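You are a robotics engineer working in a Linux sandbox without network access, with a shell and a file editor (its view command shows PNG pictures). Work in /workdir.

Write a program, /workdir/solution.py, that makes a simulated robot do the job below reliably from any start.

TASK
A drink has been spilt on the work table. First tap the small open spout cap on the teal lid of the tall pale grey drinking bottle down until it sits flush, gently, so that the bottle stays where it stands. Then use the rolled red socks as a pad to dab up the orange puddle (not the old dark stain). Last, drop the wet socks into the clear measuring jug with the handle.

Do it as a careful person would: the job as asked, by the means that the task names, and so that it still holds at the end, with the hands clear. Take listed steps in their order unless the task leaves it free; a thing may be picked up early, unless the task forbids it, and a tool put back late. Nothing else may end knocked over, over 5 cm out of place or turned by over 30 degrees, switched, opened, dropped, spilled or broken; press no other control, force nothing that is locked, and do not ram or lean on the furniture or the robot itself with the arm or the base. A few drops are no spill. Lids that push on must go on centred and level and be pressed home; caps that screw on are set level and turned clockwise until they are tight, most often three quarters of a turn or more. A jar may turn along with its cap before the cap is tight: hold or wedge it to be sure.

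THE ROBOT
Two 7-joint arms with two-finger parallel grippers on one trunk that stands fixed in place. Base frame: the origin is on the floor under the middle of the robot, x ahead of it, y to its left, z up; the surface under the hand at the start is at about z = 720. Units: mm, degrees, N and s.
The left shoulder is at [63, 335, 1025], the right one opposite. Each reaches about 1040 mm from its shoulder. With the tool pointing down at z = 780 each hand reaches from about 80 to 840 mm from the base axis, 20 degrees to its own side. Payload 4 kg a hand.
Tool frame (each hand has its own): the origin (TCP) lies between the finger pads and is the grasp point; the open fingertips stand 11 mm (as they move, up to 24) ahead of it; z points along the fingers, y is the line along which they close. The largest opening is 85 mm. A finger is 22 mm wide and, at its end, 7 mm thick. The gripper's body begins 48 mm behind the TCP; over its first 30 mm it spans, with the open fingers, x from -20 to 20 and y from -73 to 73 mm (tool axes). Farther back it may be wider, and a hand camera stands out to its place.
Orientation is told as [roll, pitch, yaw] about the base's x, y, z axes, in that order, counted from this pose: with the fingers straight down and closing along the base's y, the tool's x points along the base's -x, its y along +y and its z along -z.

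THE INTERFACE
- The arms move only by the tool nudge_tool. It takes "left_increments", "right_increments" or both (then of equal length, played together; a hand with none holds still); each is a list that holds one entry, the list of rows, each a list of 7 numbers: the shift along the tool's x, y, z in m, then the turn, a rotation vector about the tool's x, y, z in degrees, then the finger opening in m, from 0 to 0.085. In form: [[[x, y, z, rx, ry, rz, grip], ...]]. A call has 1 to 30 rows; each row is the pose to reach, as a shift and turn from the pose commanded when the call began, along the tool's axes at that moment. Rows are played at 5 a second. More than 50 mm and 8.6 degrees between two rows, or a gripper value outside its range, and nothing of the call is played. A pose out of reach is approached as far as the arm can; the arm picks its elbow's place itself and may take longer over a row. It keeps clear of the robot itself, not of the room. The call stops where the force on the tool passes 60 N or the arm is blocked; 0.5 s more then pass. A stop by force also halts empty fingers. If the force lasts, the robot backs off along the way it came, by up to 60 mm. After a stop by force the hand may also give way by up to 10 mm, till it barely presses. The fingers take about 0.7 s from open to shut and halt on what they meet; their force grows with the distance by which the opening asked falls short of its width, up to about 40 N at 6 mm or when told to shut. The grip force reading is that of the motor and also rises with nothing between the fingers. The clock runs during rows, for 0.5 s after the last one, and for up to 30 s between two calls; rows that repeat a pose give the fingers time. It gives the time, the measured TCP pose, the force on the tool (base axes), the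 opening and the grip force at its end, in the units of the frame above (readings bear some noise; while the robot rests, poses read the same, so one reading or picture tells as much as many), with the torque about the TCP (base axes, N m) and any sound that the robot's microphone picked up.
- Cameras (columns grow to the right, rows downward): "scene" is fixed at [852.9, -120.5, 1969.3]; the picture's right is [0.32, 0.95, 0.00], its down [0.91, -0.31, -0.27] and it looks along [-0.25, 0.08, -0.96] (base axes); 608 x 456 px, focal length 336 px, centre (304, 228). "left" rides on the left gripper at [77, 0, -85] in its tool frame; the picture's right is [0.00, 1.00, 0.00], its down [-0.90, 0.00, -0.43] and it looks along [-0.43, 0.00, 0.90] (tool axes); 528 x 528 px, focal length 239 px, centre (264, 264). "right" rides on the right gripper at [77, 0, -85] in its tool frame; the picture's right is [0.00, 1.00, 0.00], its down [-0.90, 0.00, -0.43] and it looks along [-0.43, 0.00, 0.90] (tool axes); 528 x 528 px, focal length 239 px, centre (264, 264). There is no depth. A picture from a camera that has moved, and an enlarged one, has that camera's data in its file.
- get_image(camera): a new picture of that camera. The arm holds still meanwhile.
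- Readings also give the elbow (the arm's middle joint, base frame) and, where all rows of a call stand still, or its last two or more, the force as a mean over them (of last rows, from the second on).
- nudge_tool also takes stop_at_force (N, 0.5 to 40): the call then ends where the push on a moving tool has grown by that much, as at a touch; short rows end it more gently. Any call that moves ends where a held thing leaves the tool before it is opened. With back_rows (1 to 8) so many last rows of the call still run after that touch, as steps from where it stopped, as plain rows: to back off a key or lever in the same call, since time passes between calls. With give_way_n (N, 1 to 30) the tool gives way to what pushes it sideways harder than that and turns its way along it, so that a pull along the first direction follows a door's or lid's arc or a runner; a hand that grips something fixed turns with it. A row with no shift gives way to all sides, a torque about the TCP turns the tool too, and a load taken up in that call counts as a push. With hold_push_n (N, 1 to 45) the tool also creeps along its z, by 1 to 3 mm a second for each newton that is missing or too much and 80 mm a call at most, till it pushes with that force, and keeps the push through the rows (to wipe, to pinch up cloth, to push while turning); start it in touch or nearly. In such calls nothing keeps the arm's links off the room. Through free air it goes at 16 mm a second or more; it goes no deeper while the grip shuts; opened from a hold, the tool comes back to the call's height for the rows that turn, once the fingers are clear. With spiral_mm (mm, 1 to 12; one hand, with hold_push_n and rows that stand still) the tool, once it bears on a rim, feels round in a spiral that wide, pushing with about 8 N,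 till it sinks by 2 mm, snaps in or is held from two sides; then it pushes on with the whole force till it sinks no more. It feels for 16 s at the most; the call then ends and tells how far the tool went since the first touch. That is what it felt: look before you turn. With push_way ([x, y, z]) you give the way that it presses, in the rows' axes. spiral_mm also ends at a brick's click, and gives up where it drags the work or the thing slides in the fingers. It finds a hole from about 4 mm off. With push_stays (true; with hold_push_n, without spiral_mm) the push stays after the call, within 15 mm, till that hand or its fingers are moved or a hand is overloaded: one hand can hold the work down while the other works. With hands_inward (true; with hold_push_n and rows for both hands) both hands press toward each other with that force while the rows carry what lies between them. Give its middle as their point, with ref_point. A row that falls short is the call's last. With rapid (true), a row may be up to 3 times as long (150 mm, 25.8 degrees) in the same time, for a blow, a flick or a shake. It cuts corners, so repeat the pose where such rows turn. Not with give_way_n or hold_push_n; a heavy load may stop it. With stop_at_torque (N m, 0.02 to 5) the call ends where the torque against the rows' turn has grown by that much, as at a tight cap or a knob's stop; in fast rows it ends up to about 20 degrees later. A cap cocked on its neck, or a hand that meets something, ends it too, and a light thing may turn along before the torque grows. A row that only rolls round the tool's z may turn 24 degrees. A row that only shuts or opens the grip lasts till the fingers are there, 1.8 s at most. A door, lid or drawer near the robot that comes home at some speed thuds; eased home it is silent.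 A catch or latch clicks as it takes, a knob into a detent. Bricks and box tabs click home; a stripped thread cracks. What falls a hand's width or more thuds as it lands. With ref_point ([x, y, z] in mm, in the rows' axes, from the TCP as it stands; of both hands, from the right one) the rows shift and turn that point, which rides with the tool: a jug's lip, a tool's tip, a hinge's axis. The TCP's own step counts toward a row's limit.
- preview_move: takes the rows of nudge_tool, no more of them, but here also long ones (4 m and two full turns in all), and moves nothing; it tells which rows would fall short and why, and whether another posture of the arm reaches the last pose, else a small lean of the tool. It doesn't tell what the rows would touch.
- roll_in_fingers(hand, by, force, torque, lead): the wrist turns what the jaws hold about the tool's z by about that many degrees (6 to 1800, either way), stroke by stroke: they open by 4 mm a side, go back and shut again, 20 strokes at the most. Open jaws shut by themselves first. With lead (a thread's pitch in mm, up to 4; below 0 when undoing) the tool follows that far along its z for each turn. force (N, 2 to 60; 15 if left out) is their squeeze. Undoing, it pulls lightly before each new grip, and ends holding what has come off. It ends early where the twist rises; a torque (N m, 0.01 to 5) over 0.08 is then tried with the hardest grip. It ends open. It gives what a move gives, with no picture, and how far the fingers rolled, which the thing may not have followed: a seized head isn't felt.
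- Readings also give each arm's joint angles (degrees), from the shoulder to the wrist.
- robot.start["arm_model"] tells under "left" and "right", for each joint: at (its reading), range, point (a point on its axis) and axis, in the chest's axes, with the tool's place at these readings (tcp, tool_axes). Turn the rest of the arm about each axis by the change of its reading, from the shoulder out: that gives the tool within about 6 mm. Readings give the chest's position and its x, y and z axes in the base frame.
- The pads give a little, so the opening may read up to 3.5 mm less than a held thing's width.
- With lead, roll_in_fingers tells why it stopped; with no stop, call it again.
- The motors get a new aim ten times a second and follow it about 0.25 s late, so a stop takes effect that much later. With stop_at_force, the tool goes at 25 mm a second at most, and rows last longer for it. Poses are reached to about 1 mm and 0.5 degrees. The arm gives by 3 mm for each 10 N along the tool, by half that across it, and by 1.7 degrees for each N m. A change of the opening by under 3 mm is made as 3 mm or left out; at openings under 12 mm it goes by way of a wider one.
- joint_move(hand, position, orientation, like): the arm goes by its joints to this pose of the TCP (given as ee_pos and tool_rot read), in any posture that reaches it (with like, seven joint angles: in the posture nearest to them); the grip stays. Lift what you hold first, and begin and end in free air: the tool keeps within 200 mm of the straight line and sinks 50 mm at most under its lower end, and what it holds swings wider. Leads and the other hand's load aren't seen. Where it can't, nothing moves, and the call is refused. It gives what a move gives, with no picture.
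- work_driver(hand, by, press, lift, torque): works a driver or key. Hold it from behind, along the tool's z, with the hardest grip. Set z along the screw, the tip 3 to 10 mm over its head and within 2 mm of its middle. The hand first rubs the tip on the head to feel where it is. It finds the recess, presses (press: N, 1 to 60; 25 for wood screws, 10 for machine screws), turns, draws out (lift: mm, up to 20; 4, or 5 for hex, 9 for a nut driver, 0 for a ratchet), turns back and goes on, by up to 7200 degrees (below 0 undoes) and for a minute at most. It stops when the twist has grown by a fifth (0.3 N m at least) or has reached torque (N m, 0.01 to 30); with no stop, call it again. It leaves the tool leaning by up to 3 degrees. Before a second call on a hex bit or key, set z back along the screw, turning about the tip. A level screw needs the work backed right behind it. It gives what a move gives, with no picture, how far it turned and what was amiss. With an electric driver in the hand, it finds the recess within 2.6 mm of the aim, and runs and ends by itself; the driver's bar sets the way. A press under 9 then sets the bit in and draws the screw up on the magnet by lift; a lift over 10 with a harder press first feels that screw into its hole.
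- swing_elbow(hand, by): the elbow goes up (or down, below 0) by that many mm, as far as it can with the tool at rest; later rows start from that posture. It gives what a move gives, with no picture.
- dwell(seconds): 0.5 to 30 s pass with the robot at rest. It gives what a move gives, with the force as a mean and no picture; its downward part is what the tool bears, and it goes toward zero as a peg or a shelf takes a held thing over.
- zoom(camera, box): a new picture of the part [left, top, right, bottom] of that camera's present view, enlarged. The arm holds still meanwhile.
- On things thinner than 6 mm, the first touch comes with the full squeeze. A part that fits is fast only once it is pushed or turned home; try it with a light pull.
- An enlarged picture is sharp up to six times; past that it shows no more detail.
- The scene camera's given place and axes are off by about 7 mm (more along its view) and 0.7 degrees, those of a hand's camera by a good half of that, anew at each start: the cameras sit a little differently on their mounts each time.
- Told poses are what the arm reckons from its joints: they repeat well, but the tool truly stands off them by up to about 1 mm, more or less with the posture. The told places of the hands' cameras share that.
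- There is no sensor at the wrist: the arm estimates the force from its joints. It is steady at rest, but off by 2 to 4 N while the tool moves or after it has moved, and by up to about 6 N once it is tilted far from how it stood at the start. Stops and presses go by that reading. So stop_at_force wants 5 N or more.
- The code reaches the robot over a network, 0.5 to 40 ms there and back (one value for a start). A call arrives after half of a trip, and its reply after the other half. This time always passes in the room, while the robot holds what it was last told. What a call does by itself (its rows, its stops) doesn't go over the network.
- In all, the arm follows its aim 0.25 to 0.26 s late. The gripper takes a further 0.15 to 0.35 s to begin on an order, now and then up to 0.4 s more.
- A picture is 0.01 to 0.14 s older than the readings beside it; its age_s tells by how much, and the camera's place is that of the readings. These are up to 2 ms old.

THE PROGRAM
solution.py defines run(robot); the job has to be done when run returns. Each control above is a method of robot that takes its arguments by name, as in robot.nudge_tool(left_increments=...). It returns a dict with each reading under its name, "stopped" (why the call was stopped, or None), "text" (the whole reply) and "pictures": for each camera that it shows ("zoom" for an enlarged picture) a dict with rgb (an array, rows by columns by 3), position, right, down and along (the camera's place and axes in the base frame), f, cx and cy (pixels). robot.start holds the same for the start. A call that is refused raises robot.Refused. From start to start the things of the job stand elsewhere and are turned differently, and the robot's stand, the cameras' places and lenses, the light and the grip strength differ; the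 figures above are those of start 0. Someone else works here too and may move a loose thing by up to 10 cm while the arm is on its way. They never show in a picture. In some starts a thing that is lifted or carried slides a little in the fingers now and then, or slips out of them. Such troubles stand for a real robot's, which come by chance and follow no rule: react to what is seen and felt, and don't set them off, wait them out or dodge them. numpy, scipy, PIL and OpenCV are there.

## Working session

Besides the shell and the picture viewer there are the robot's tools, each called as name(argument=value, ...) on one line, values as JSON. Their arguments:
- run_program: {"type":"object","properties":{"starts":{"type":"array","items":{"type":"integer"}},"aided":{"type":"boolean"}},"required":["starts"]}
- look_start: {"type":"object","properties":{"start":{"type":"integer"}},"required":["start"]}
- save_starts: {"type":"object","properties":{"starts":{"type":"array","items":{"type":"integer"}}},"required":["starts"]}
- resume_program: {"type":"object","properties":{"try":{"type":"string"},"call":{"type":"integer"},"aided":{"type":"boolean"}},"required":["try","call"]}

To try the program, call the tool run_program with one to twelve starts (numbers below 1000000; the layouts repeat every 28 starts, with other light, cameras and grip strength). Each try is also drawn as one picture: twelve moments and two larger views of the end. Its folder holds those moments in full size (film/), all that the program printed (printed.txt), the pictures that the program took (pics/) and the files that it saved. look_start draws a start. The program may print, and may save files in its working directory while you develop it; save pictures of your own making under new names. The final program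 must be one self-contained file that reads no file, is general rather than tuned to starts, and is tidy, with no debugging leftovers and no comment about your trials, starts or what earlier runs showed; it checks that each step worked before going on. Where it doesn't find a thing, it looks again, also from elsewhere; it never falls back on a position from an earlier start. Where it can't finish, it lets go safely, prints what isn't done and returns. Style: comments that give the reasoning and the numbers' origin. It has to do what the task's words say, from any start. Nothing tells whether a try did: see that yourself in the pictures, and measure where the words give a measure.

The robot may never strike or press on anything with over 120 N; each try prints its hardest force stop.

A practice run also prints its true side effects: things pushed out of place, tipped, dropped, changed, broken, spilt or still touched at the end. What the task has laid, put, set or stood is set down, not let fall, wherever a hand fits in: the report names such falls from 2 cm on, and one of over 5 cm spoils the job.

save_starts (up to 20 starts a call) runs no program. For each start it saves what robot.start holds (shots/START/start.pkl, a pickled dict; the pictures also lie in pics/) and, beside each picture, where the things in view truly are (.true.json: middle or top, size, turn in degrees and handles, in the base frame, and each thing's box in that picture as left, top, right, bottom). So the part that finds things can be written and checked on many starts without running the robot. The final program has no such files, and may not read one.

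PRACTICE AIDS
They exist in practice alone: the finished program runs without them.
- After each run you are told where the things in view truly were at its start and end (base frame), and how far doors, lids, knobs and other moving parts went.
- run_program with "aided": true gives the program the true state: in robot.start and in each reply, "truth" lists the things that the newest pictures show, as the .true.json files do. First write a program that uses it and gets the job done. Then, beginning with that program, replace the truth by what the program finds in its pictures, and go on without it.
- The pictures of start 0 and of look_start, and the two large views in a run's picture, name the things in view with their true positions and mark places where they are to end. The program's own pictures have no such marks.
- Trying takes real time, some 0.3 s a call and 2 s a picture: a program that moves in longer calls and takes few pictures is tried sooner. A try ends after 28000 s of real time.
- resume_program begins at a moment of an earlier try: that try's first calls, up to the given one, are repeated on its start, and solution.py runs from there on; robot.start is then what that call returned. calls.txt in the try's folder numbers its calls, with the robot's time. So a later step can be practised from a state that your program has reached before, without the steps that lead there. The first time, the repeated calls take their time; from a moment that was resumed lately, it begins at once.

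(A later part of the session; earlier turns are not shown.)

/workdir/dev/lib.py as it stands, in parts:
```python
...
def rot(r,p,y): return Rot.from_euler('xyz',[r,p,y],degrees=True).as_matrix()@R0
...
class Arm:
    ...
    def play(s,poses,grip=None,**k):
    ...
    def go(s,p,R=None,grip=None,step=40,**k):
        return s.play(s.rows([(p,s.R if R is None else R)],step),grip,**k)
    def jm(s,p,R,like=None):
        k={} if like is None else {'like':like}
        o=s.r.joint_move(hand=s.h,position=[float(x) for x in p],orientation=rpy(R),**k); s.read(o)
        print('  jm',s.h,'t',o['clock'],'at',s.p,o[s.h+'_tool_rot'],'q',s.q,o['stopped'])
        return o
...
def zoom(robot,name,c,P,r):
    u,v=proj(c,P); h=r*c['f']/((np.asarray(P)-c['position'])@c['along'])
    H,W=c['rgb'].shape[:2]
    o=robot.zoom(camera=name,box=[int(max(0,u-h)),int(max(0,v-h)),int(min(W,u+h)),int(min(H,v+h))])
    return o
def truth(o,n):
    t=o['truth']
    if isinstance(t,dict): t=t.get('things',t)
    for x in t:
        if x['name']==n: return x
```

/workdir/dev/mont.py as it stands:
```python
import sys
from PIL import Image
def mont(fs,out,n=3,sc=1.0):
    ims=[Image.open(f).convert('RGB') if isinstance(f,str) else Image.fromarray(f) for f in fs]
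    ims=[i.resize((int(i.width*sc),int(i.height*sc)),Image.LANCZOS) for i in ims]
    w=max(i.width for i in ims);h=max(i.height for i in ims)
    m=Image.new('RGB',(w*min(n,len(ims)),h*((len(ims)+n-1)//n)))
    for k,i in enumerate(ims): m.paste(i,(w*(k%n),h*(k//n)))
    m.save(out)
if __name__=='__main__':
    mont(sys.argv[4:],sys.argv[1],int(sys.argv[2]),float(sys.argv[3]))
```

```bash
cd /workdir; cut -c1-250 runs/005_start0/printed.txt | head -20; python3 dev/mont.py pics/m.png 5 0.7 $(ls runs/005_start0/pics/*zoom.png | grep -v 000_)
```

```text
  jm left t 3.8 at [ 879.5   10.5 1038.6] [0.7, 80.2, 110.6] q [-1.8, 76.2, -26.5, 23.5, -57.0, 60.9, 92.9] None
  jm right t 10.3 at [ 728.9 -240.4 1098.4] [0.3, 59.9, -179.6] q [33.2, 21.1, 28.1, 102.7, -47.9, -1.1, 36.3] None
   right t 11.8 want [ 728.9 -240.4 1098.4] at [ 728.9 -239.5 1099. ] [0.4, 59.9, -179.6] F [-2.2  1.9 -2.1] w 0.0 31.7 q [33.8, 21.1, 28.8, 102.6, -48.0, -0.9, 36.2] None []
[('spout cap', [922.0, -240.0, 1012.0], 80.0, None, None), ('bottle lid', [960.0, -240.0, 952.0], None, 0, [86.0, 86.0, 72.0]), ('water bottle', [960.0, -240.0, 826.0], None, 0, [86.0, 86.0, 213.0])]
   right t 13.3 want [ 862.6 -240.  1047.8] at [ 862.5 -240.6 1047.7] [-0.4, 59.8, 179.6] F [-2.4  0.6 -2.5] w 0.0 32.2 q [21.4, 39.8, 21.4, 79.8, -47.0, 4.0, 32.7] None []
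   right t 16.0 want [ 897.9 -240.  1044.2] at [ 898.  -239.8 1044.7] [-0.2, 60.3, 179.9] F [-2.4  1.7 -1.8] w 0.0 31.8 q [21.7, 44.9, 25.2, 71.7, -47.1, 8.2, 29.9] None []
[('spout cap', [928.0, -240.0, 1013.0], 70.8, None, None), ('bottle lid', [960.0, -240.0, 952.0], None, 0, [86.0, 86.0, 72.0]), ('water bottle', [960.0, -240.0, 826.0], None, 0, [86.0, 86.0, 213.0])]
   right t 17.8 want [ 914.8 -240.  1042.3] at [ 914.9 -240.2 1041.9] [-0.2, 60.3, 179.9] F [-3.   0.5 -3.3] w 0.0 31.9 q [21.7, 47.6, 27.3, 67.4, -47.0, 10.5, 28.0] None []
[('spout cap', [939.0, -240.0, 1011.0], 51.0, None, None), ('bottle lid', [960.0, -240.0, 952.0], None, 0, [86.0, 86.0, 72.0]), ('water bottle', [960.0, -240.0, 826.0], None, 0, [86.0, 86.0, 213.0])]
   right t 19.1 want [ 927.5 -240.  1038.5] at [ 927.5 -240.6 1038. ] [0.5, 59.6, -179.5] F [-1.8  0.6 -2.5] w 0.0 32.6 q [22.1, 50.0, 30.3, 63.5, -46.6, 13.8, 25.4] None []
[('spout cap', [950.0, -240.0, 1006.0], 31.2, None, None), ('bottle lid', [960.0, -240.0, 952.0], None, 0, [86.0, 86.0, 72.0]), ('water bottle', [960.0, -240.0, 826.0], None, 0, [86.0, 86.0, 213.0])]
   right t 20.6 want [ 939.2 -240.  1031.4] at [ 939.4 -239.3 1031.6] [-0.2, 60.3, 179.8] F [-1.6  2.1 -1.1] w 0.0 32.1 q [21.2, 51.9, 29.7, 61.2, -47.0, 13.4, 25.1] None []
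[('spout cap', [957.0, -240.0, 997.0], 11.5, None, None), ('bottle lid', [960.0, -240.0, 952.0], None, 0, [86.0, 86.0, 72.0]), ('water bottle', [960.0, -240.0, 826.0], None, 0, [86.0, 86.0, 213.0])]
   right t 21.6 want [ 941.8 -240.  1029.1] at [ 941.4 -240.3 1029.4] [0.3, 59.9, -179.8] F [-1.8  2.  -1.9] w 0.0 32.0 q [21.5, 52.5, 30.8, 60.2, -46.7, 14.4, 24.2] None []
[('spout cap', [959.0, -240.0, 995.0], 7.6, None, None), ('bottle lid', [960.0, -240.0, 952.0], None, 0, [86.0, 86.0, 72.0]), ('water bottle', [960.0, -240.0, 826.0], None, 0, [86.0, 86.0, 213.0])]
   right t 23.3 want [ 944.2 -240.  1018.5] at [ 944.3 -240.3 1025.2] [-0.2, 60.4, 179.7] F [-2.6  0.9  4.1] w 0.0 29.7 q [20.9, 52.9, 29.5, 60.4, -47.0, 12.9, 24.8] None []
clock: 23.3
left_ee_pos: [878.9, 10.2, 1039.2]
left_tool_rot: [0.2, 80.2, 110.1]
left_force: [0.3, 1.3, 0.7]
```

View /workdir/pics/m.png

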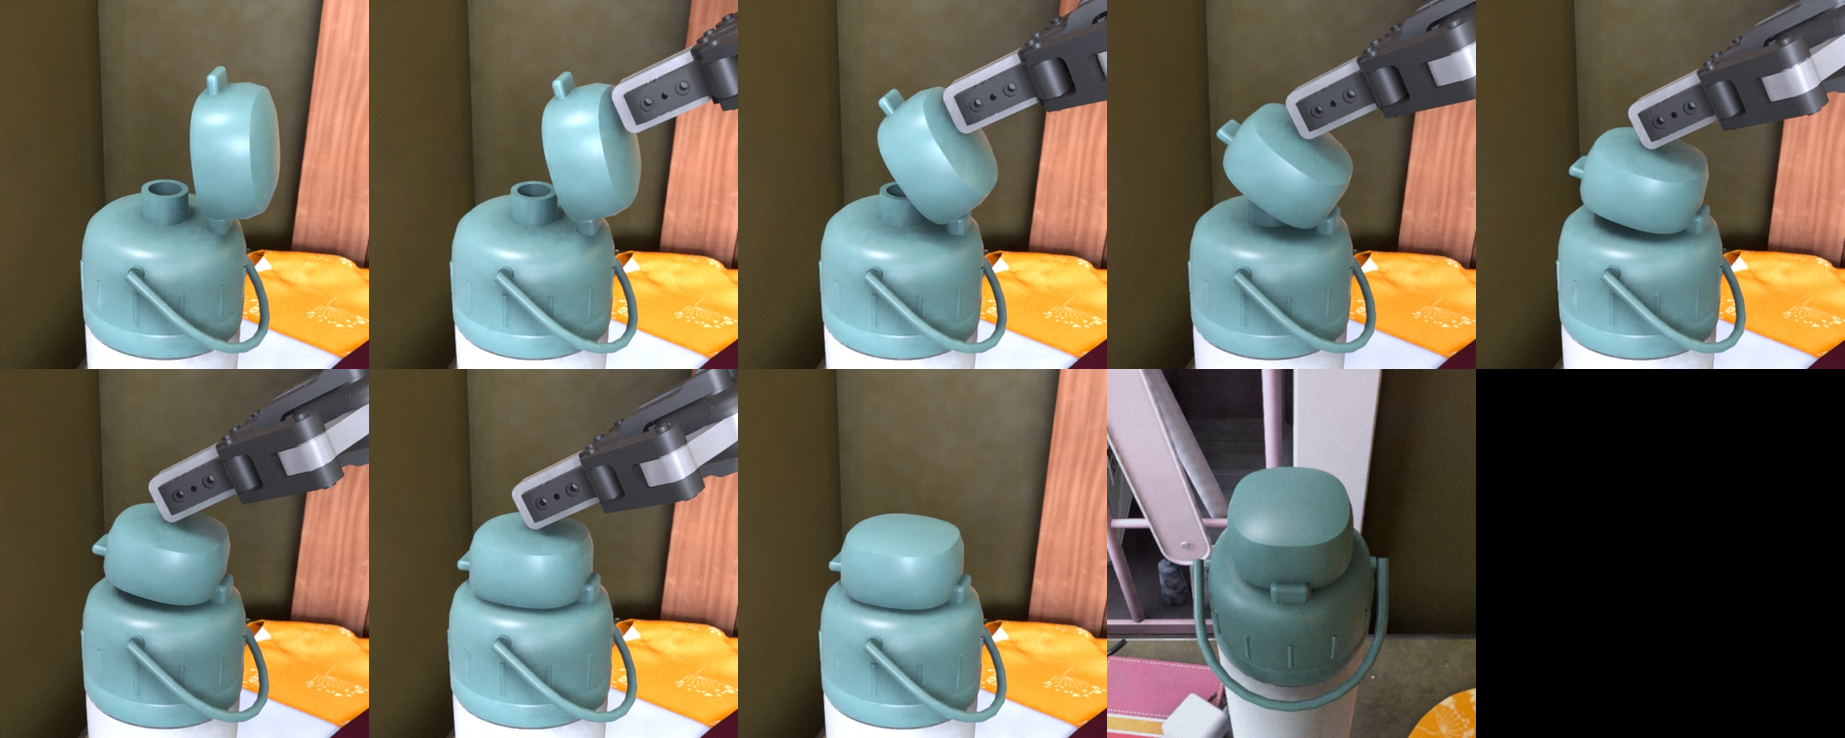

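```bash
cd /workdir; cat >> dev/lib.py <<'E'
def back(c,uv,z):
    uv=np.asarray(uv,float); d=c['along']+((uv[...,:1]-c['cx'])*c['right']+(uv[...,1:]-c['cy'])*c['down'])/c['f']
    return c['position']+d*((z-c['position'][2])/d[...,2:])
E
python3 - <<'E'
import sys,json; sys.path.insert(0,'dev')
from lib import *
import glob
fs=sorted(glob.glob('runs/004_start0/pics/*.png')); print(fs)
def load(f):
    c={k:(np.array(v) if isinstance(v,list) else v) for k,v in json.load(open(f[:-4]+'.json')).items()}; c['rgb']=np.array(Image.open(f).convert('RGB')); return c
for f in fs[3:]:
    c=load(f); hsv=cv2.cvtColor(c['rgb'],cv2.COLOR_RGB2HSV)
    for nm,m,z in (('or',(hsv[...,0]>8)&(hsv[...,0]<20)&(hsv[...,1]>110)&(hsv[...,2]>170),720),('red',((hsv[...,0]<5)|(hsv[...,0]>170))&(hsv[...,1]>110),750)):
        cs,_=cv2.findContours(m.astype('uint8'),0,1)
        if not cs: continue
        k=max(cs,key=cv2.contourArea); P=back(c,k[:,0]+.5,z)[:,:2].astype('f')
        print(f[-12:],nm,np.round(np.hstack(cv2.minAreaRect(P)),1),round(cv2.contourArea(P)))
E
cat dev/lib.py > solution.py; cat >> solution.py <<'E'
def run(robot):
    o=robot.start; sc=o['pictures']['scene']
    s=truth(o,'rolled socks'); S=np.array(s['centre']); j=truth(o,'measuring jug'); J=np.array(j['centre'])
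    J[:2]-=14.5*np.array([np.cos(np.radians(j['yaw'])),np.sin(np.radians(j['yaw']))])
    b=Arm(robot,'left'); a=Arm(robot,'right')
    D=np.array([530,60,720.])
    a.jm([480,-170,900],rot(0,-15,-90+180)) if 0 else a.jm([500,-230,880],rot(0,55,-90))
    def look():
        o=robot.get_image(camera='right')
        print([t for t in o['truth'] if t['name'] in('rolled socks',)])
        zoom(robot,'right',o['pictures']['right'],D+[0,0,20],90)
    R=rot(0,0,s['yaw']%180)
    b.go([S[0],S[1],900],R)
    b.go([S[0],S[1],757],R)
    b.play([(b.p,R)]*3,grip=0)
    b.go([S[0],S[1],800],R)
    b.go([D[0],D[1],800],R)
    look()
    o=robot.get_image(camera='left')
    b.go([D[0],D[1],768],R)
    o=b.go([D[0],D[1],740],R,step=3,stop_at_force=6); print(o['text'])
    look()
    b.go([D[0],D[1],830],R)
    look()
    b.go([D[0],D[1],768],R)
    o=b.go([D[0],D[1],740],R,step=3,stop_at_force=10)
    robot.dwell(seconds=3)
    b.go([D[0],D[1],830],R)
    look()
    o=robot.get_image(camera='left')
E
```

```text
['runs/004_start0/pics/000_left.png', 'runs/004_start0/pics/000_right.png', 'runs/004_start0/pics/000_scene.png', 'runs/004_start0/pics/001_zoom.png', 'runs/004_start0/pics/002_zoom.png', 'runs/004_start0/pics/004_left.png', 'runs/004_start0/pics/005_zoom.png', 'runs/004_start0/pics/006_zoom.png', 'runs/004_start0/pics/008_left.png', 'runs/004_start0/pics/009_zoom.png', 'runs/004_start0/pics/012_left.png', 'runs/004_start0/pics/013_zoom.png', 'runs/004_start0/pics/015_right.png', 'runs/004_start0/pics/016_zoom.png', 'runs/004_start0/pics/017_zoom.png']
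001_zoom.png or [561.2  58.2  63.5  77.7  46.4] 3723
001_zoom.png red [436.5  66.5  53.6 100.2  32.8] 4762
002_zoom.png red [434.5  89.5  46.2  79.9  71. ] 2564
004_left.png or [558.7  59.1  63.9  78.2  46. ] 3740
004_left.png red [433.8  67.8  56.2  95.2  32.1] 4887
005_zoom.png or [525.   64.4  37.8   8.2  89.9] 190
005_zoom.png red [433.7  67.8  57.4  95.7  32.4] 5066
006_zoom.png or [559.1  59.5  64.4  79.4  46.2] 3879
006_zoom.png red [463.6  60.8  76.9  33.1  89.9] 1372
008_left.png or [560.   57.5  62.3  78.3  45.7] 3562
008_left.png red [434.2  66.4  52.8 115.   32.7] 5226
009_zoom.png red [567.  357.4   7.3   3.8  17.6] 15
012_left.png or [555.8  49.7  57.8  78.4  17.9] 3337
012_left.png red [1012.7  944.4  637.7  272.3   40.6] 106110
013_zoom.png or [562.1  88.4   7.7  35.6  73.9] 172
013_zoom.png red [653.1 329.4  19.9  44.7  72.8] 555
15_right.png or [560.8  80.   16.   11.7  83.7] 24
15_right.png red [430.8  82.5  78.4 157.5  25.1] 8418
016_zoom.png red [428.1  85.3  81.5 164.5  31.1] 9385
017_zoom.png red [426.1 131.3  65.   84.   87.5] 3619
```

run_program(starts=[0], aided=true)

```text
start 0: the program ran to its end; ended at 23 s after 23 calls; force stops 0; side effects: socks is still touched; picture: runs/006_start0/film.png
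truly, at the start (base frame, mm): spout cap middle [922.0, -240.0, 1012.0], turned to 80.0 degrees (shut 0.0, open 130.0); rolled socks middle [431.0, 74.0, 750.0], turned -58.0 degrees; measuring jug middle [407.0, 257.0, 792.0], turned -18.0 degrees; pocket skirt middle [438.0, -265.0, 726.0], its own corners [[226.0, -40.0, 690.0], [231.0, -293.0, 658.0], [799.0, -452.0, 730.0], [842.0, -233.0, 741.0]], 100% lying open
truly, at the end (base frame, mm): spout cap middle [922.0, -240.0, 1012.0], turned to 80.0 degrees (shut 0.0, open 130.0); rolled socks middle [530.0, 62.0, 818.0], turned -58.0 degrees; measuring jug middle [407.0, 257.0, 792.0], turned -18.0 degrees; pocket skirt middle [438.0, -265.0, 726.0], its own corners [[226.0, -40.0, 690.0], [231.0, -293.0, 658.0], [799.0, -452.0, 730.0], [842.0, -233.0, 741.0]], 100% lying open; spotted skirt middle [506.0, -250.0, 727.0], its own corners [[307.0, -11.0, 721.0], [265.0, -277.0, 721.0], [730.0, -508.0, 729.0], [815.0, -297.0, 732.0]], 100% lying open; maroon skirt middle [456.0, -360.0, 724.0], its own corners [[229.0, -184.0, 685.0], [232.0, -336.0, 673.0], [805.0, -615.0, 726.0], [884.0, -401.0, 726.0]], 100% lying open; small scrubbing brush middle [630.0, 250.0, 737.0], turned -10.0 degrees; jersey skirt middle [660.0, -371.0, 729.0], its own corners [[467.0, -119.0, 721.0], [639.0, -552.0, 727.0], [782.0, -526.0, 723.0], [878.0, -207.0, 721.0]], 100% lying open; free lead plug middle [770.0, 211.0, 723.0], turned 180.0 degrees; floral skirt middle [620.0, -434.0, 723.0], its own corners [[332.0, -202.0, 721.0], [287.0, -409.0, 721.0], [997.0, -677.0, 721.0], [982.0, -344.0, 721.0]], 100% lying open; marker pen middle [640.0, 350.0, 729.0], turned -20.0 degrees; lint roller middle [535.0, 470.0, 746.0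], turned -86.0 degrees; charging lead middle [903.0, 181.0, 725.0]; door key middle [900.0, -91.0, 721.0], turned to -0.0 degrees (shut -50.0, open 50.0); left temple middle [928.0, -27.0, 728.0], turned to -0.0 degrees (shut 0.0, open 90.0); house key middle [898.0, -120.0, 724.0], turned to -0.0 degrees (shut -50.0, open 50.0)
truly, parts that move: spout cap turns from 0 (shut) to 130 (open) degrees: 80 at the start, 80 to 80 on the way, 80 at the end; carry loop turns from 0 (shut) to 130 (open) degrees: -0 at the start, -0 to -0 on the way, -0 at the end; house key turns from -50 (shut) to 50 (open) degrees: -0 at the start, -0 to -0 on the way, -0 at the end; door key turns from -50 (shut) to 50 (open) degrees: -0 at the start, -0 to -0 on the way, -0 at the end; left temple turns from 0 (shut) to 90 (open) degrees: -0 at the start, -0 to -0 on the way, -0 at the end
 49.5, 11.2, 86.0, -11.9, 45.8, 37.1] None []
   left t 14.5 want [530.  60. 740.] at [530.1  60.  761.4] [0.0, 0.2, 122.0] F [ 0.7 -0.5  1.4] w 39.2 35.9 q [35.9, 50.0, 10.8, 86.1, -11.9, 44.9, 37.5] stopped in row 5 (left hand): the force on the tool changed by as much as was asked; the commanded pose now lies on the row's line, as far along as the tool got []
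clock: 14.5
left_ee_pos: [530.1, 60.0, 761.4]
left_tool_rot: [0.0, 0.2, 122.0]
left_force: [0.7, -0.5, 1.4]
left_wrist_torque: [0.08, 0.18, -0.1]
left_width: 39.2
left_finger_force: 35.9
left_joint angles: [35.9, 50.0, 10.8, 86.1, -11.9, 44.9, 37.5]
left_elbow: [325.1, 144.9, 1294.1]
right_ee_pos: [499.9, -230.0, 880.3]
right_tool_rot: [-0.2, 54.9, -89.9]
right_force: [-0.8, 0.2, -4.3]
right_wrist_torque: [0.69, -0.08, -0.24]
right_width: 85.1
right_finger_force: 0.0
right_joint angles: [-41.4, 51.3, -35.2, 101.5, -32.7, 54.0, 128.3]
right_elbow: [299.9, -550.0, 1291.0]
left joints allow a turn about the tool's z of: [190.0, -250.0]
chest position: [0.2, 0.0, 1024.9]
chest axes: [[1.0, 0.0, 0.0], [0.0, 1.0, 0.0], [0.0, 0.0, 1.0]]
stopped in row 5 (left hand): the force on the tool changed by as much as was asked; the commanded pose now lies on the row's line, as far along as the tool got
[{'name': 'rolled socks', 'centre': [530.0, 61.0, 750.0], 'size': [85.0, 70.0, 59.0], 'yaw': -58.0, 'tilt': 0, 'foot_top_z': [720.0, 779.0]}]
   left t 15.5 want [530.  60. 830.] at [529.7  59.5 830.1] [0.4, -0.3, 122.0] F [-0.3  0.2 -1.8] w 39.2 35.6 q [36.2, 44.1, 11.4, 83.0, -10.0, 54.3, 36.0] None []
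[{'name': 'rolled socks', 'centre': [530.0, 60.0, 818.0], 'size': [85.0, 70.0, 59.0], 'yaw': -58.0, 'tilt': 1, 'foot_top_z': [788.0, 849.0]}]
   left t 16.4 want [530.  60. 768.] at [530.7  59.9 768.1] [-0.3, -0.1, 122.0] F [0.4 0.  1.4] w 39.2 35.9 q [35.8, 49.4, 10.3, 85.7, -10.5, 45.7, 36.3] None []
   left t 18.2 want [530.  60. 740.] at [531.1  59.5 761.5] [-0.3, 0.1, 122.0] F [ 0.8 -0.5  0.5] w 39.2 35.5 q [35.6, 50.0, 9.9, 85.9, -10.5, 44.8, 36.3] stopped in row 6 (left hand): the force on the tool changed by as much as was asked; the commanded pose now lies on the row's line, as far along as the tool got []
   left t 22.6 want [530.  60. 830.] at [530.2  60.7 830.4] [0.0, -0.4, 122.0] F [-0.8 -1.2  0. ] w 39.2 35.8 q [35.8, 44.0, 10.5, 83.2, -8.8, 54.0, 35.1] None []
[{'name': 'rolled socks', 'centre': [530.0, 62.0, 819.0], 'size': [85.0, 70.0, 59.0], 'yaw': -58.0, 'tilt': 1, 'foot_top_z': [788.0, 849.0]}]
```

```bash
cd /workdir; cut -c1-220 runs/006_start0/printed.txt | head -10; python3 dev/mont.py pics/m.png 4 0.85 $(ls runs/006_start0/pics/*.png | grep -v 000_ | grep -v right) runs/006_start0/film/11*
```

```text
  jm right t 2.8 at [ 499.7 -230.2  880.5] [-0.3, 55.0, -90.1] q [-41.4, 51.3, -35.2, 101.5, -32.8, 54.0, 128.3] None
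   left t 7.0 want [431.  74. 900.] at [430.4  74.  899.9] [0.0, -0.3, 121.9] F [-1.2 -1.   0.9] w 85.1 0.1 q [43.7, 28.3, 13.3, 98.6, -7.6, 54.2, 30.7] None []
   left t 8.3 want [431.  74. 757.] at [431.6  73.4 756.3] [0.1, 0.1, 122.3] F [ 0.7 -0.7  0.4] w 85.1 0.0 q [40.9, 42.9, 9.8, 105.7, -12.9, 32.3, 35.0] None []
   left t 10.3 want [431.6  73.4 756.3] at [432.2  73.  761.2] [-0.1, 0.2, 121.8] F [-1.4  1.   8.8] w 39.6 35.0 q [41.2, 42.4, 10.0, 105.7, -12.5, 32.8, 35.0] None []
   left t 11.0 want [431.  74. 800.] at [430.7  73.7 795.9] [-0.1, 0.2, 121.8] F [ 0.  -1.2 -0.4] w 39.2 35.4 q [41.9, 38.2, 11.0, 105.1, -11.1, 37.5, 33.8] None []
   left t 12.2 want [530.  60. 800.] at [530.3  60.9 800. ] [0.0, 0.0, 122.2] F [-0.4 -0.7 -1. ] w 39.2 35.5 q [35.8, 46.5, 10.6, 84.8, -10.1, 49.7, 36.0] None []
[{'name': 'rolled socks', 'centre': [530.0, 62.0, 788.0], 'size': [85.0, 70.0, 59.0], 'yaw': -58.0, 'tilt': 0, 'foot_top_z': [758.0, 818.0]}]
   left t 13.0 want [530.  60. 768.] at [528.8  59.5 767.3] [0.0, 0.0, 122.2] F [0.  0.4 0.9] w 39.2 35.6 q [36.3, 49.5, 11.2, 86.0, -11.9, 45.8, 37.1] None []
   left t 14.5 want [530.  60. 740.] at [530.1  60.  761.4] [0.0, 0.2, 122.0] F [ 0.7 -0.5  1.4] w 39.2 35.9 q [35.9, 50.0, 10.8, 86.1, -11.9, 44.9, 37.5] stopped in row 5 (left hand): the force on the tool changed by as
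clock: 14.5
```

View /workdir/pics/m.png

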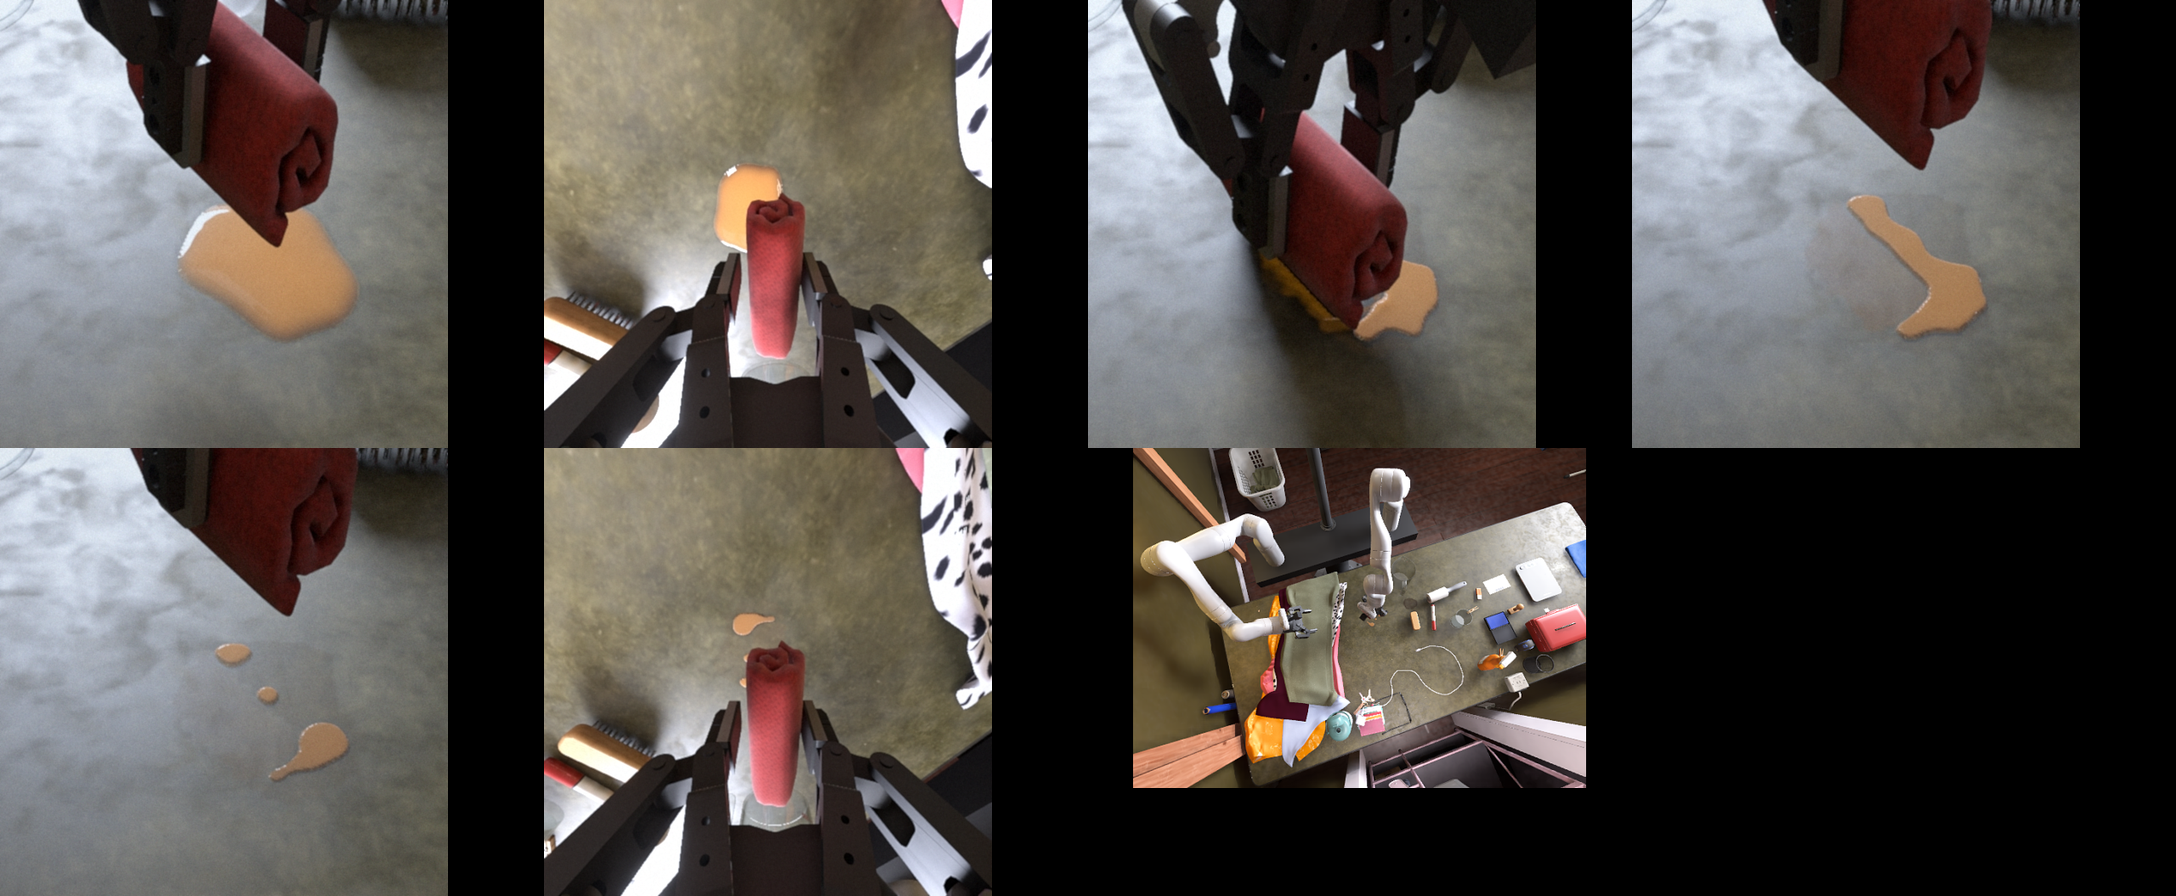

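```bash
cd /workdir; tail -3 runs/006_start0/calls.txt; cat dev/lib.py > solution.py; cat >> solution.py <<'E'
def run(robot):
    o=robot.start
    b=Arm(robot,'left'); a=Arm(robot,'right') ; b.grip=0
    J=np.array([393,262,800.])
    D=np.array([560,59,720.])
    def look(P,r):
        o=robot.get_image(camera='right')
        print([t for t in o['truth'] if t['name'] in('rolled socks','measuring jug')])
        zoom(robot,'right',o['pictures']['right'],P,r)
    R=b.R
    b.go([D[0],D[1],772],R)
    o=b.go([D[0],D[1],740],R,step=3,stop_at_force=10)
    o=robot.dwell(seconds=1); print(o['left_force'])
    b.go([D[0],D[1],830],R)
    look(D,90)
    b.go([D[0],D[1],950],R)
    b.go([J[0],J[1],950],R)
    o=robot.get_image(camera='left')
    a.go([420,-20,950],rot(0,55,-90))
    b.go([J[0],J[1],850],R,step=10,stop_at_force=6)
    look(J+[0,0,30],120)
    o=robot.get_image(camera='left')
    b.go([J[0],J[1],820],R,step=3,stop_at_force=6)
    look(J+[0,0,30],120)
    b.go(b.p+[0,0,10],R)
    o=b.play([(b.p,R)]*5,grip=62); print(o['text'])
    look(J+[0,0,30],120)
    b.go([J[0],J[1],980],R)
    look(J+[0,0,30],120)
    o=robot.get_image(camera='left')
E
```

```text
21 22.6 s get_image
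22 22.7 s zoom
23 22.7 s get_image
```

resume_program(try="006_start0", call=20, aided=true)

```text
start 0: the program ran to its end; ended at 44 s after 25 calls; force stops 0; side effects: jug was pushed out of place; socks is still touched; jug is still touched; picture: runs/007_start0/film.png
truly, at the start (base frame, mm): spout cap middle [922.0, -240.0, 1012.0], turned to 80.0 degrees (shut 0.0, open 130.0); rolled socks middle [431.0, 74.0, 750.0], turned -58.0 degrees; measuring jug middle [407.0, 257.0, 792.0], turned -18.0 degrees; pocket skirt middle [438.0, -265.0, 726.0], its own corners [[226.0, -40.0, 690.0], [231.0, -293.0, 658.0], [799.0, -452.0, 730.0], [842.0, -233.0, 741.0]], 100% lying open
truly, at the end (base frame, mm): spout cap middle [922.0, -240.0, 1012.0], turned to 80.0 degrees (shut 0.0, open 130.0); rolled socks middle [393.0, 263.0, 966.0], turned -58.0 degrees; measuring jug middle [407.0, 257.0, 935.0], turned -18.0 degrees; lint roller middle [535.0, 470.0, 746.0], turned -86.0 degrees; small scrubbing brush middle [630.0, 250.0, 737.0], turned -10.0 degrees; pocket skirt middle [438.0, -265.0, 726.0], its own corners [[226.0, -40.0, 690.0], [231.0, -293.0, 658.0], [799.0, -452.0, 730.0], [842.0, -233.0, 741.0]], 100% lying open; spotted skirt middle [506.0, -250.0, 727.0], its own corners [[307.0, -11.0, 721.0], [265.0, -277.0, 721.0], [730.0, -508.0, 729.0], [815.0, -297.0, 732.0]], 100% lying open; marker pen middle [640.0, 350.0, 729.0], turned -20.0 degrees; tumbler middle [700.0, 460.0, 766.0], turned -90.0 degrees; maroon skirt middle [456.0, -360.0, 724.0], its own corners [[229.0, -184.0, 685.0], [232.0, -336.0, 673.0], [805.0, -615.0, 726.0], [884.0, -401.0, 726.0]], 100% lying open; jersey skirt middle [660.0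, -371.0, 729.0], its own corners [[467.0, -119.0, 721.0], [639.0, -552.0, 727.0], [782.0, -526.0, 723.0], [878.0, -207.0, 721.0]], 100% lying open
truly, parts that move: spout cap turns from 0 (shut) to 130 (open) degrees: 80 at the start, 80 to 80 on the way, 80 at the end; carry loop turns from 0 (shut) to 130 (open) degrees: -0 at the start, -0 to -0 on the way, -0 at the end; house key turns from -50 (shut) to 50 (open) degrees: -0 at the start, -0 to -0 on the way, -0 at the end; door key turns from -50 (shut) to 50 (open) degrees: -0 at the start, -0 to -0 on the way, -0 at the end; left temple turns from 0 (shut) to 90 (open) degrees: -0 at the start, -0 to -0 on the way, -0 at the end
q [21.3, 25.4, 12.4, 124.0, -8.8, 31.8, 55.1] stopped in row 10 (left hand): the force on the tool changed by as much as was asked; the commanded pose now lies on the row's line, as far along as the tool got []
[{'name': 'rolled socks', 'centre': [393.0, 263.0, 815.0], 'size': [85.0, 70.0, 59.0], 'yaw': -57.0, 'tilt': 1, 'foot_top_z': [784.0, 845.0]}, {'name': 'measuring jug', 'centre': [407.0, 257.0, 792.0], 'size': [173.0, 120.0, 145.0], 'yaw': -18.0, 'tilt': 0, 'foot_top_z': [720.0, 865.0], 'handles': [[483.0, 233.0, 800.0]]}]
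   left t 41.4 want [392.8 262.2 836.3] at [393.5 262.1 837. ] [0.0, 0.0, 121.9] F [ 1.5 -0.7 -0.2] w 39.2 35.6 q [20.6, 23.7, 12.0, 123.6, -8.7, 33.4, 55.9] None []
   left t 42.9 want [393.5 262.1 837. ] at [393.4 262.2 836.7] [-0.2, -0.7, 121.9] F [ 1.5 -0.5 -1.4] w 47.7 0.1 q [21.6, 24.0, 12.6, 123.4, -8.0, 33.7, 54.7] None []
clock: 42.9
left_ee_pos: [393.4, 262.2, 836.7]
left_tool_rot: [-0.2, -0.7, 121.9]
left_force: [1.5, -0.5, -1.4]
left_mean force: [1.34, -0.63, -1.34]
left_wrist_torque: [0.11, 0.25, -0.09]
left_width: 47.7
left_finger_force: 0.1
left_joint angles: [21.6, 24.0, 12.6, 123.4, -8.0, 33.7, 54.7]
left_elbow: [222.0, 272.0, 1409.0]
right_ee_pos: [419.6, -20.4, 949.8]
right_tool_rot: [-0.2, 55.1, -90.2]
right_force: [0.3, -0.7, -3.2]
right_mean force: [0.38, -0.76, -3.14]
right_wrist_torque: [0.72, 0.1, -0.02]
right_width: 85.1
right_finger_force: 0.0
right_joint angles: [-26.6, 39.9, -51.2, 119.0, -54.0, 29.1, 124.1]
right_elbow: [294.0, -455.9, 1351.0]
left joints allow a turn about the tool's z of: [200.0, -290.0]
chest position: [0.2, 0.0, 1024.9]
chest axes: [[1.0, 0.0, 0.0], [0.0, 1.0, 0.0], [0.0, 0.0, 1.0]]
[{'name': 'rolled socks', 'centre': [393.0, 263.0, 823.0], 'size': [85.0, 70.0, 59.0], 'yaw': -58.0, 'tilt': 1, 'foot_top_z': [793.0, 854.0]}, {'name': 'measuring jug', 'centre': [407.0, 258.0, 793.0], 'size': [173.0, 120.0, 145.0], 'yaw': -18.0, 'tilt': 0, 'foot_top_z': [720.0, 865.0], 'handles': [[484.0, 233.0, 800.0]]}]
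   left t 44.2 want [393. 262. 980.] at [392.9 262.4 979.7] [0.2, -0.2, 121.9] F [-0.4 -0.3 -2.1] w 47.7 0.0 q [23.5, 8.8, 14.0, 110.2, -2.3, 61.6, 49.6] None []
[{'name': 'rolled socks', 'centre': [393.0, 263.0, 966.0], 'size': [85.0, 70.0, 59.0], 'yaw': -58.0, 'tilt': 1, 'foot_top_z': [936.0, 996.0]}, {'name': 'measuring jug', 'centre': [406.0, 257.0, 936.0], 'size': [173.0, 120.0, 145.0], 'yaw': -18.0, 'tilt': 1, 'foot_top_z': [862.0, 1009.0], 'handles': [[483.0, 233.0, 943.0]]}]
```

```bash
cd /workdir; python3 dev/mont.py pics/m.png 4 0.85 $(ls runs/007_start0/pics/*.png | grep -v 000_ | grep -v right| grep -v scene | tail -8)
```

```text
(no output)
```

View /workdir/pics/m.png

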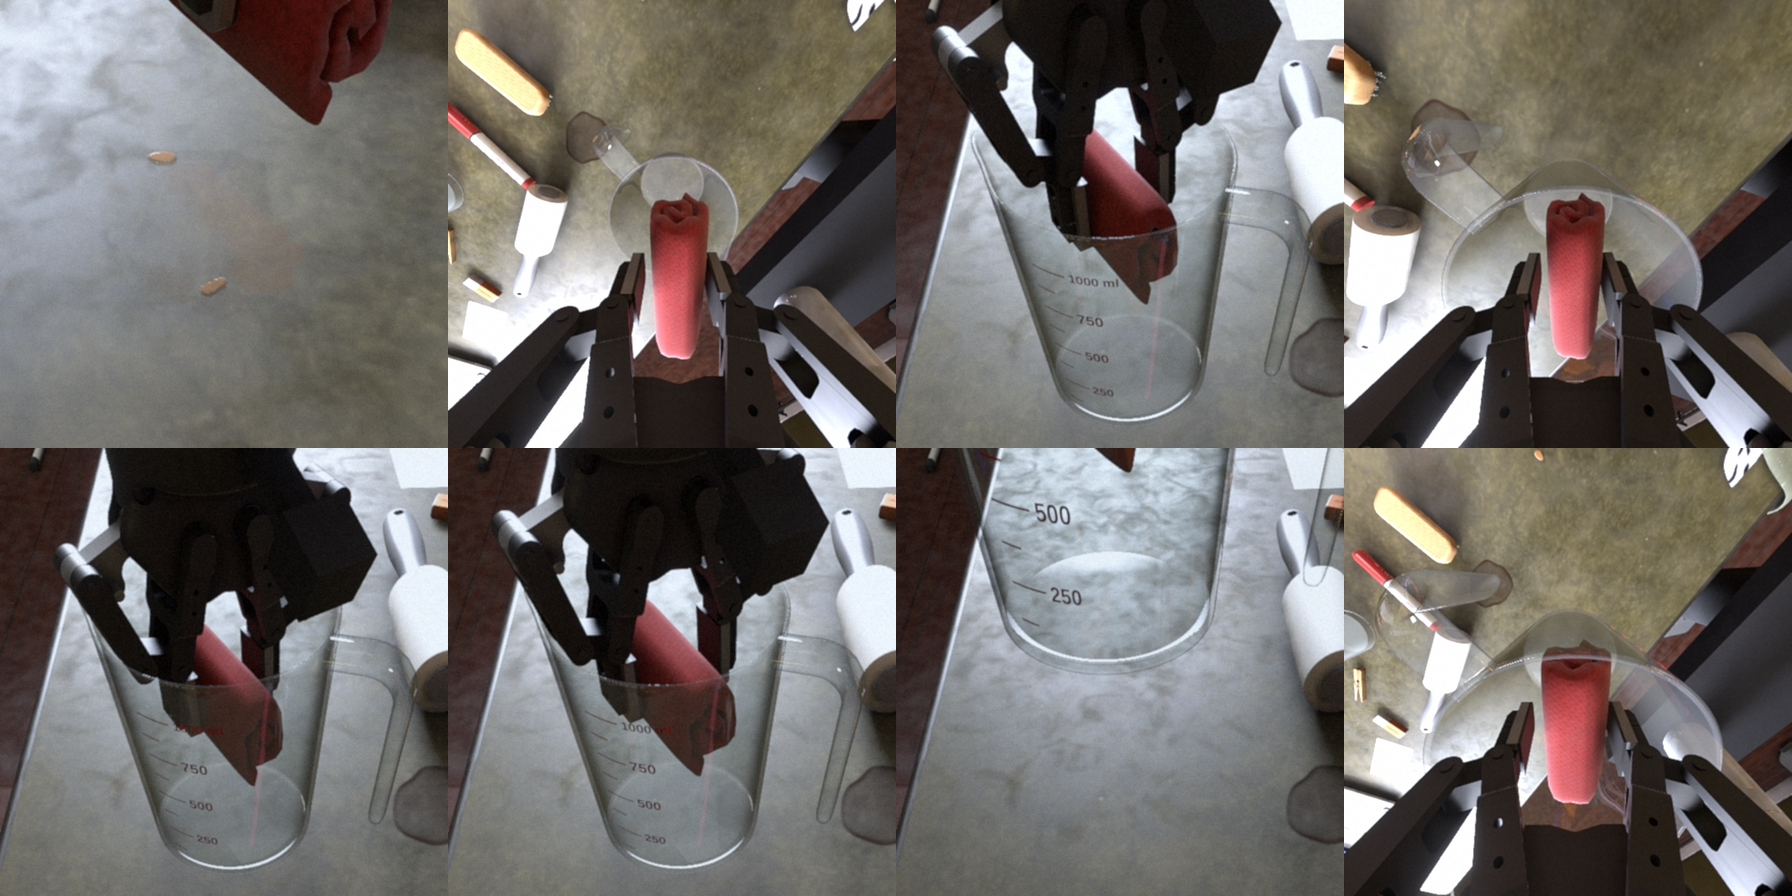

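```bash
cd /workdir; cat dev/lib.py > solution.py; cat >> solution.py <<'E'
def run(robot):
    o=robot.start
    b=Arm(robot,'left'); a=Arm(robot,'right') ; b.grip=0
    J=np.array([393,262,800.])
    D=np.array([560,59,720.])
    def look(P,r):
        o=robot.get_image(camera='right')
        print([t for t in o['truth'] if t['name'] in('rolled socks','measuring jug')])
        zoom(robot,'right',o['pictures']['right'],P,r)
    R=b.R
    b.go([D[0],D[1],950],R)
    b.go([J[0],J[1],950],R)
    a.go([420,-20,950],rot(0,55,-90))
    b.go([J[0],J[1],858],R,step=10,stop_at_force=6)
    for g in (45,50,55,60,68):
        o=b.play([(b.p,R)]*3,grip=g)
        if g in (55,68): look(J+[0,0,30],120)
    b.go([J[0],J[1],980],R)
    look(J+[0,0,30],120)
    o=robot.get_image(camera='left')
    zoom(robot,'left',o['pictures']['left'],J,90)
E
```

```text
(no output)
```

resume_program(try="006_start0", call=20, aided=true)

```text
start 0: the program ran to its end; ended at 41 s after 18 calls; force stops 0; side effects: none; picture: runs/008_start0/film.png
truly, at the start (base frame, mm): spout cap middle [922.0, -240.0, 1012.0], turned to 80.0 degrees (shut 0.0, open 130.0); rolled socks middle [431.0, 74.0, 750.0], turned -58.0 degrees; measuring jug middle [407.0, 257.0, 792.0], turned -18.0 degrees; pocket skirt middle [438.0, -265.0, 726.0], its own corners [[226.0, -40.0, 690.0], [231.0, -293.0, 658.0], [799.0, -452.0, 730.0], [842.0, -233.0, 741.0]], 100% lying open
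truly, at the end (base frame, mm): spout cap middle [922.0, -240.0, 1012.0], turned to 80.0 degrees (shut 0.0, open 130.0); rolled socks middle [392.0, 262.0, 754.0], turned -52.0 degrees; measuring jug middle [407.0, 257.0, 792.0], turned -18.0 degrees; lint roller middle [535.0, 470.0, 746.0], turned -86.0 degrees; small scrubbing brush middle [630.0, 250.0, 737.0], turned -10.0 degrees; pocket skirt middle [438.0, -265.0, 726.0], its own corners [[226.0, -40.0, 690.0], [231.0, -293.0, 658.0], [799.0, -452.0, 730.0], [842.0, -233.0, 741.0]], 100% lying open; spotted skirt middle [506.0, -250.0, 727.0], its own corners [[307.0, -11.0, 721.0], [265.0, -277.0, 721.0], [730.0, -508.0, 729.0], [815.0, -297.0, 732.0]], 100% lying open; marker pen middle [640.0, 350.0, 729.0], turned -20.0 degrees; tumbler middle [700.0, 460.0, 766.0], turned -90.0 degrees; maroon skirt middle [456.0, -360.0, 724.0], its own corners [[229.0, -184.0, 685.0], [232.0, -336.0, 673.0], [805.0, -615.0, 726.0], [884.0, -401.0, 726.0]], 100% lying open; jersey skirt middle [660.0, -371.0, 729.0], its own corners [[467.0, -119.0, 721.0], [639.0, -552.0, 727.0], [782.0, -526.0, 723.0], [878.0, -207.0, 721.0]], 100% lying open
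truly, parts that move: spout cap turns from 0 (shut) to 130 (open) degrees: 80 at the start, 80 to 80 on the way, 80 at the end; door key turns from -50 (shut) to 50 (open) degrees: -0 at the start, -0 to -0 on the way, -0 at the end; left temple turns from 0 (shut) to 90 (open) degrees: -0 at the start, -0 to -0 on the way, -0 at the end; house key turns from -50 (shut) to 50 (open) degrees: -0 at the start, -0 to -0 on the way, -0 at the end; carry loop turns from 0 (shut) to 130 (open) degrees: -0 at the start, -0 to -0 on the way, -0 at the end
7, 39.6, 10.7, 67.2, -6.9, 74.1, 34.4] None []
   left t 25.9 want [393. 262. 950.] at [393.2 262.5 948.3] [0.0, 0.0, 122.0] F [ 1.8 -1.4  0.7] w 39.2 35.8 q [23.3, 11.2, 14.2, 114.0, -3.3, 55.3, 50.6] None []
   right t 27.8 want [420. -20. 950.] at [420.2 -20.  950.1] [-0.2, 55.1, -90.3] F [-0.8 -1.6 -3.3] w 85.1 0.1 q [-26.5, 39.8, -51.2, 119.0, -53.9, 29.1, 123.8] None []
   left t 31.9 want [393. 262. 858.] at [393.1 262.1 857.9] [0.0, -0.1, 121.9] F [-0.6  0.9 -0.2] w 39.2 35.4 q [20.7, 20.9, 11.9, 122.2, -6.8, 37.6, 54.0] None []
   left t 33.0 want [393.1 262.1 857.9] at [393.1 262.1 857.6] [0.0, -0.9, 121.9] F [0.1 0.4 0.9] w 47.4 10.1 q [21.5, 21.2, 12.3, 121.8, -6.1, 38.1, 53.0] None []
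   left t 34.6 want [393.1 262.1 857.6] at [393.1 261.9 857.8] [0.0, -0.1, 121.9] F [0.  0.1 0.1] w 52.5 4.6 q [20.7, 21.0, 11.9, 122.2, -6.8, 37.6, 53.9] None []
   left t 37.0 want [393.1 261.9 857.8] at [393.5 261.6 858.1] [0.3, -0.6, 121.9] F [ 0.6 -1.3  1.1] w 54.8 0.0 q [20.8, 21.2, 11.9, 121.6, -6.6, 38.4, 53.7] None []
[{'name': 'rolled socks', 'centre': [393.0, 262.0, 754.0], 'size': [85.0, 70.0, 59.0], 'yaw': -52.0, 'tilt': 0, 'foot_top_z': [724.0, 784.0]}, {'name': 'measuring jug', 'centre': [407.0, 257.0, 792.0], 'size': [173.0, 120.0, 145.0], 'yaw': -18.0, 'tilt': 0, 'foot_top_z': [720.0, 865.0], 'handles': [[483.0, 233.0, 800.0]]}]
   left t 38.1 want [393.5 261.6 858.1] at [393.4 261.6 858.1] [-0.4, -0.5, 122.4] F [0.  0.3 0.4] w 59.9 0.1 q [21.5, 20.9, 12.3, 122.2, -6.2, 37.5, 52.5] None []
   left t 39.2 want [393.4 261.6 858.1] at [393.5 261.7 858.1] [0.0, -0.2, 121.9] F [0.2 0.  0.9] w 68.1 0.0 q [20.7, 21.0, 11.8, 122.1, -6.7, 37.7, 53.8] None []
[{'name': 'rolled socks', 'centre': [392.0, 262.0, 754.0], 'size': [85.0, 70.0, 59.0], 'yaw': -52.0, 'tilt': 0, 'foot_top_z': [724.0, 784.0]}, {'name': 'measuring jug', 'centre': [407.0, 257.0, 792.0], 'size': [173.0, 120.0, 145.0], 'yaw': -18.0, 'tilt': 0, 'foot_top_z': [720.0, 865.0], 'handles': [[483.0, 233.0, 800.0]]}]
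   left t 40.6 want [393. 262. 980.] at [392.6 262.4 979.9] [0.1, -0.3, 121.9] F [ 0.4 -0.8 -0.4] w 68.1 0.1 q [24.0, 8.8, 14.6, 110.2, -2.3, 61.6, 49.6] None []
[{'name': 'rolled socks', 'centre': [392.0, 262.0, 754.0], 'size': [85.0, 70.0, 59.0], 'yaw': -52.0, 'tilt': 0, 'foot_top_z': [724.0, 784.0]}, {'name': 'measuring jug', 'centre': [407.0, 257.0, 792.0], 'size': [173.0, 120.0, 145.0], 'yaw': -18.0, 'tilt': 0, 'foot_top_z': [720.0, 865.0], 'handles': [[483.0, 233.0, 800.0]]}]
```

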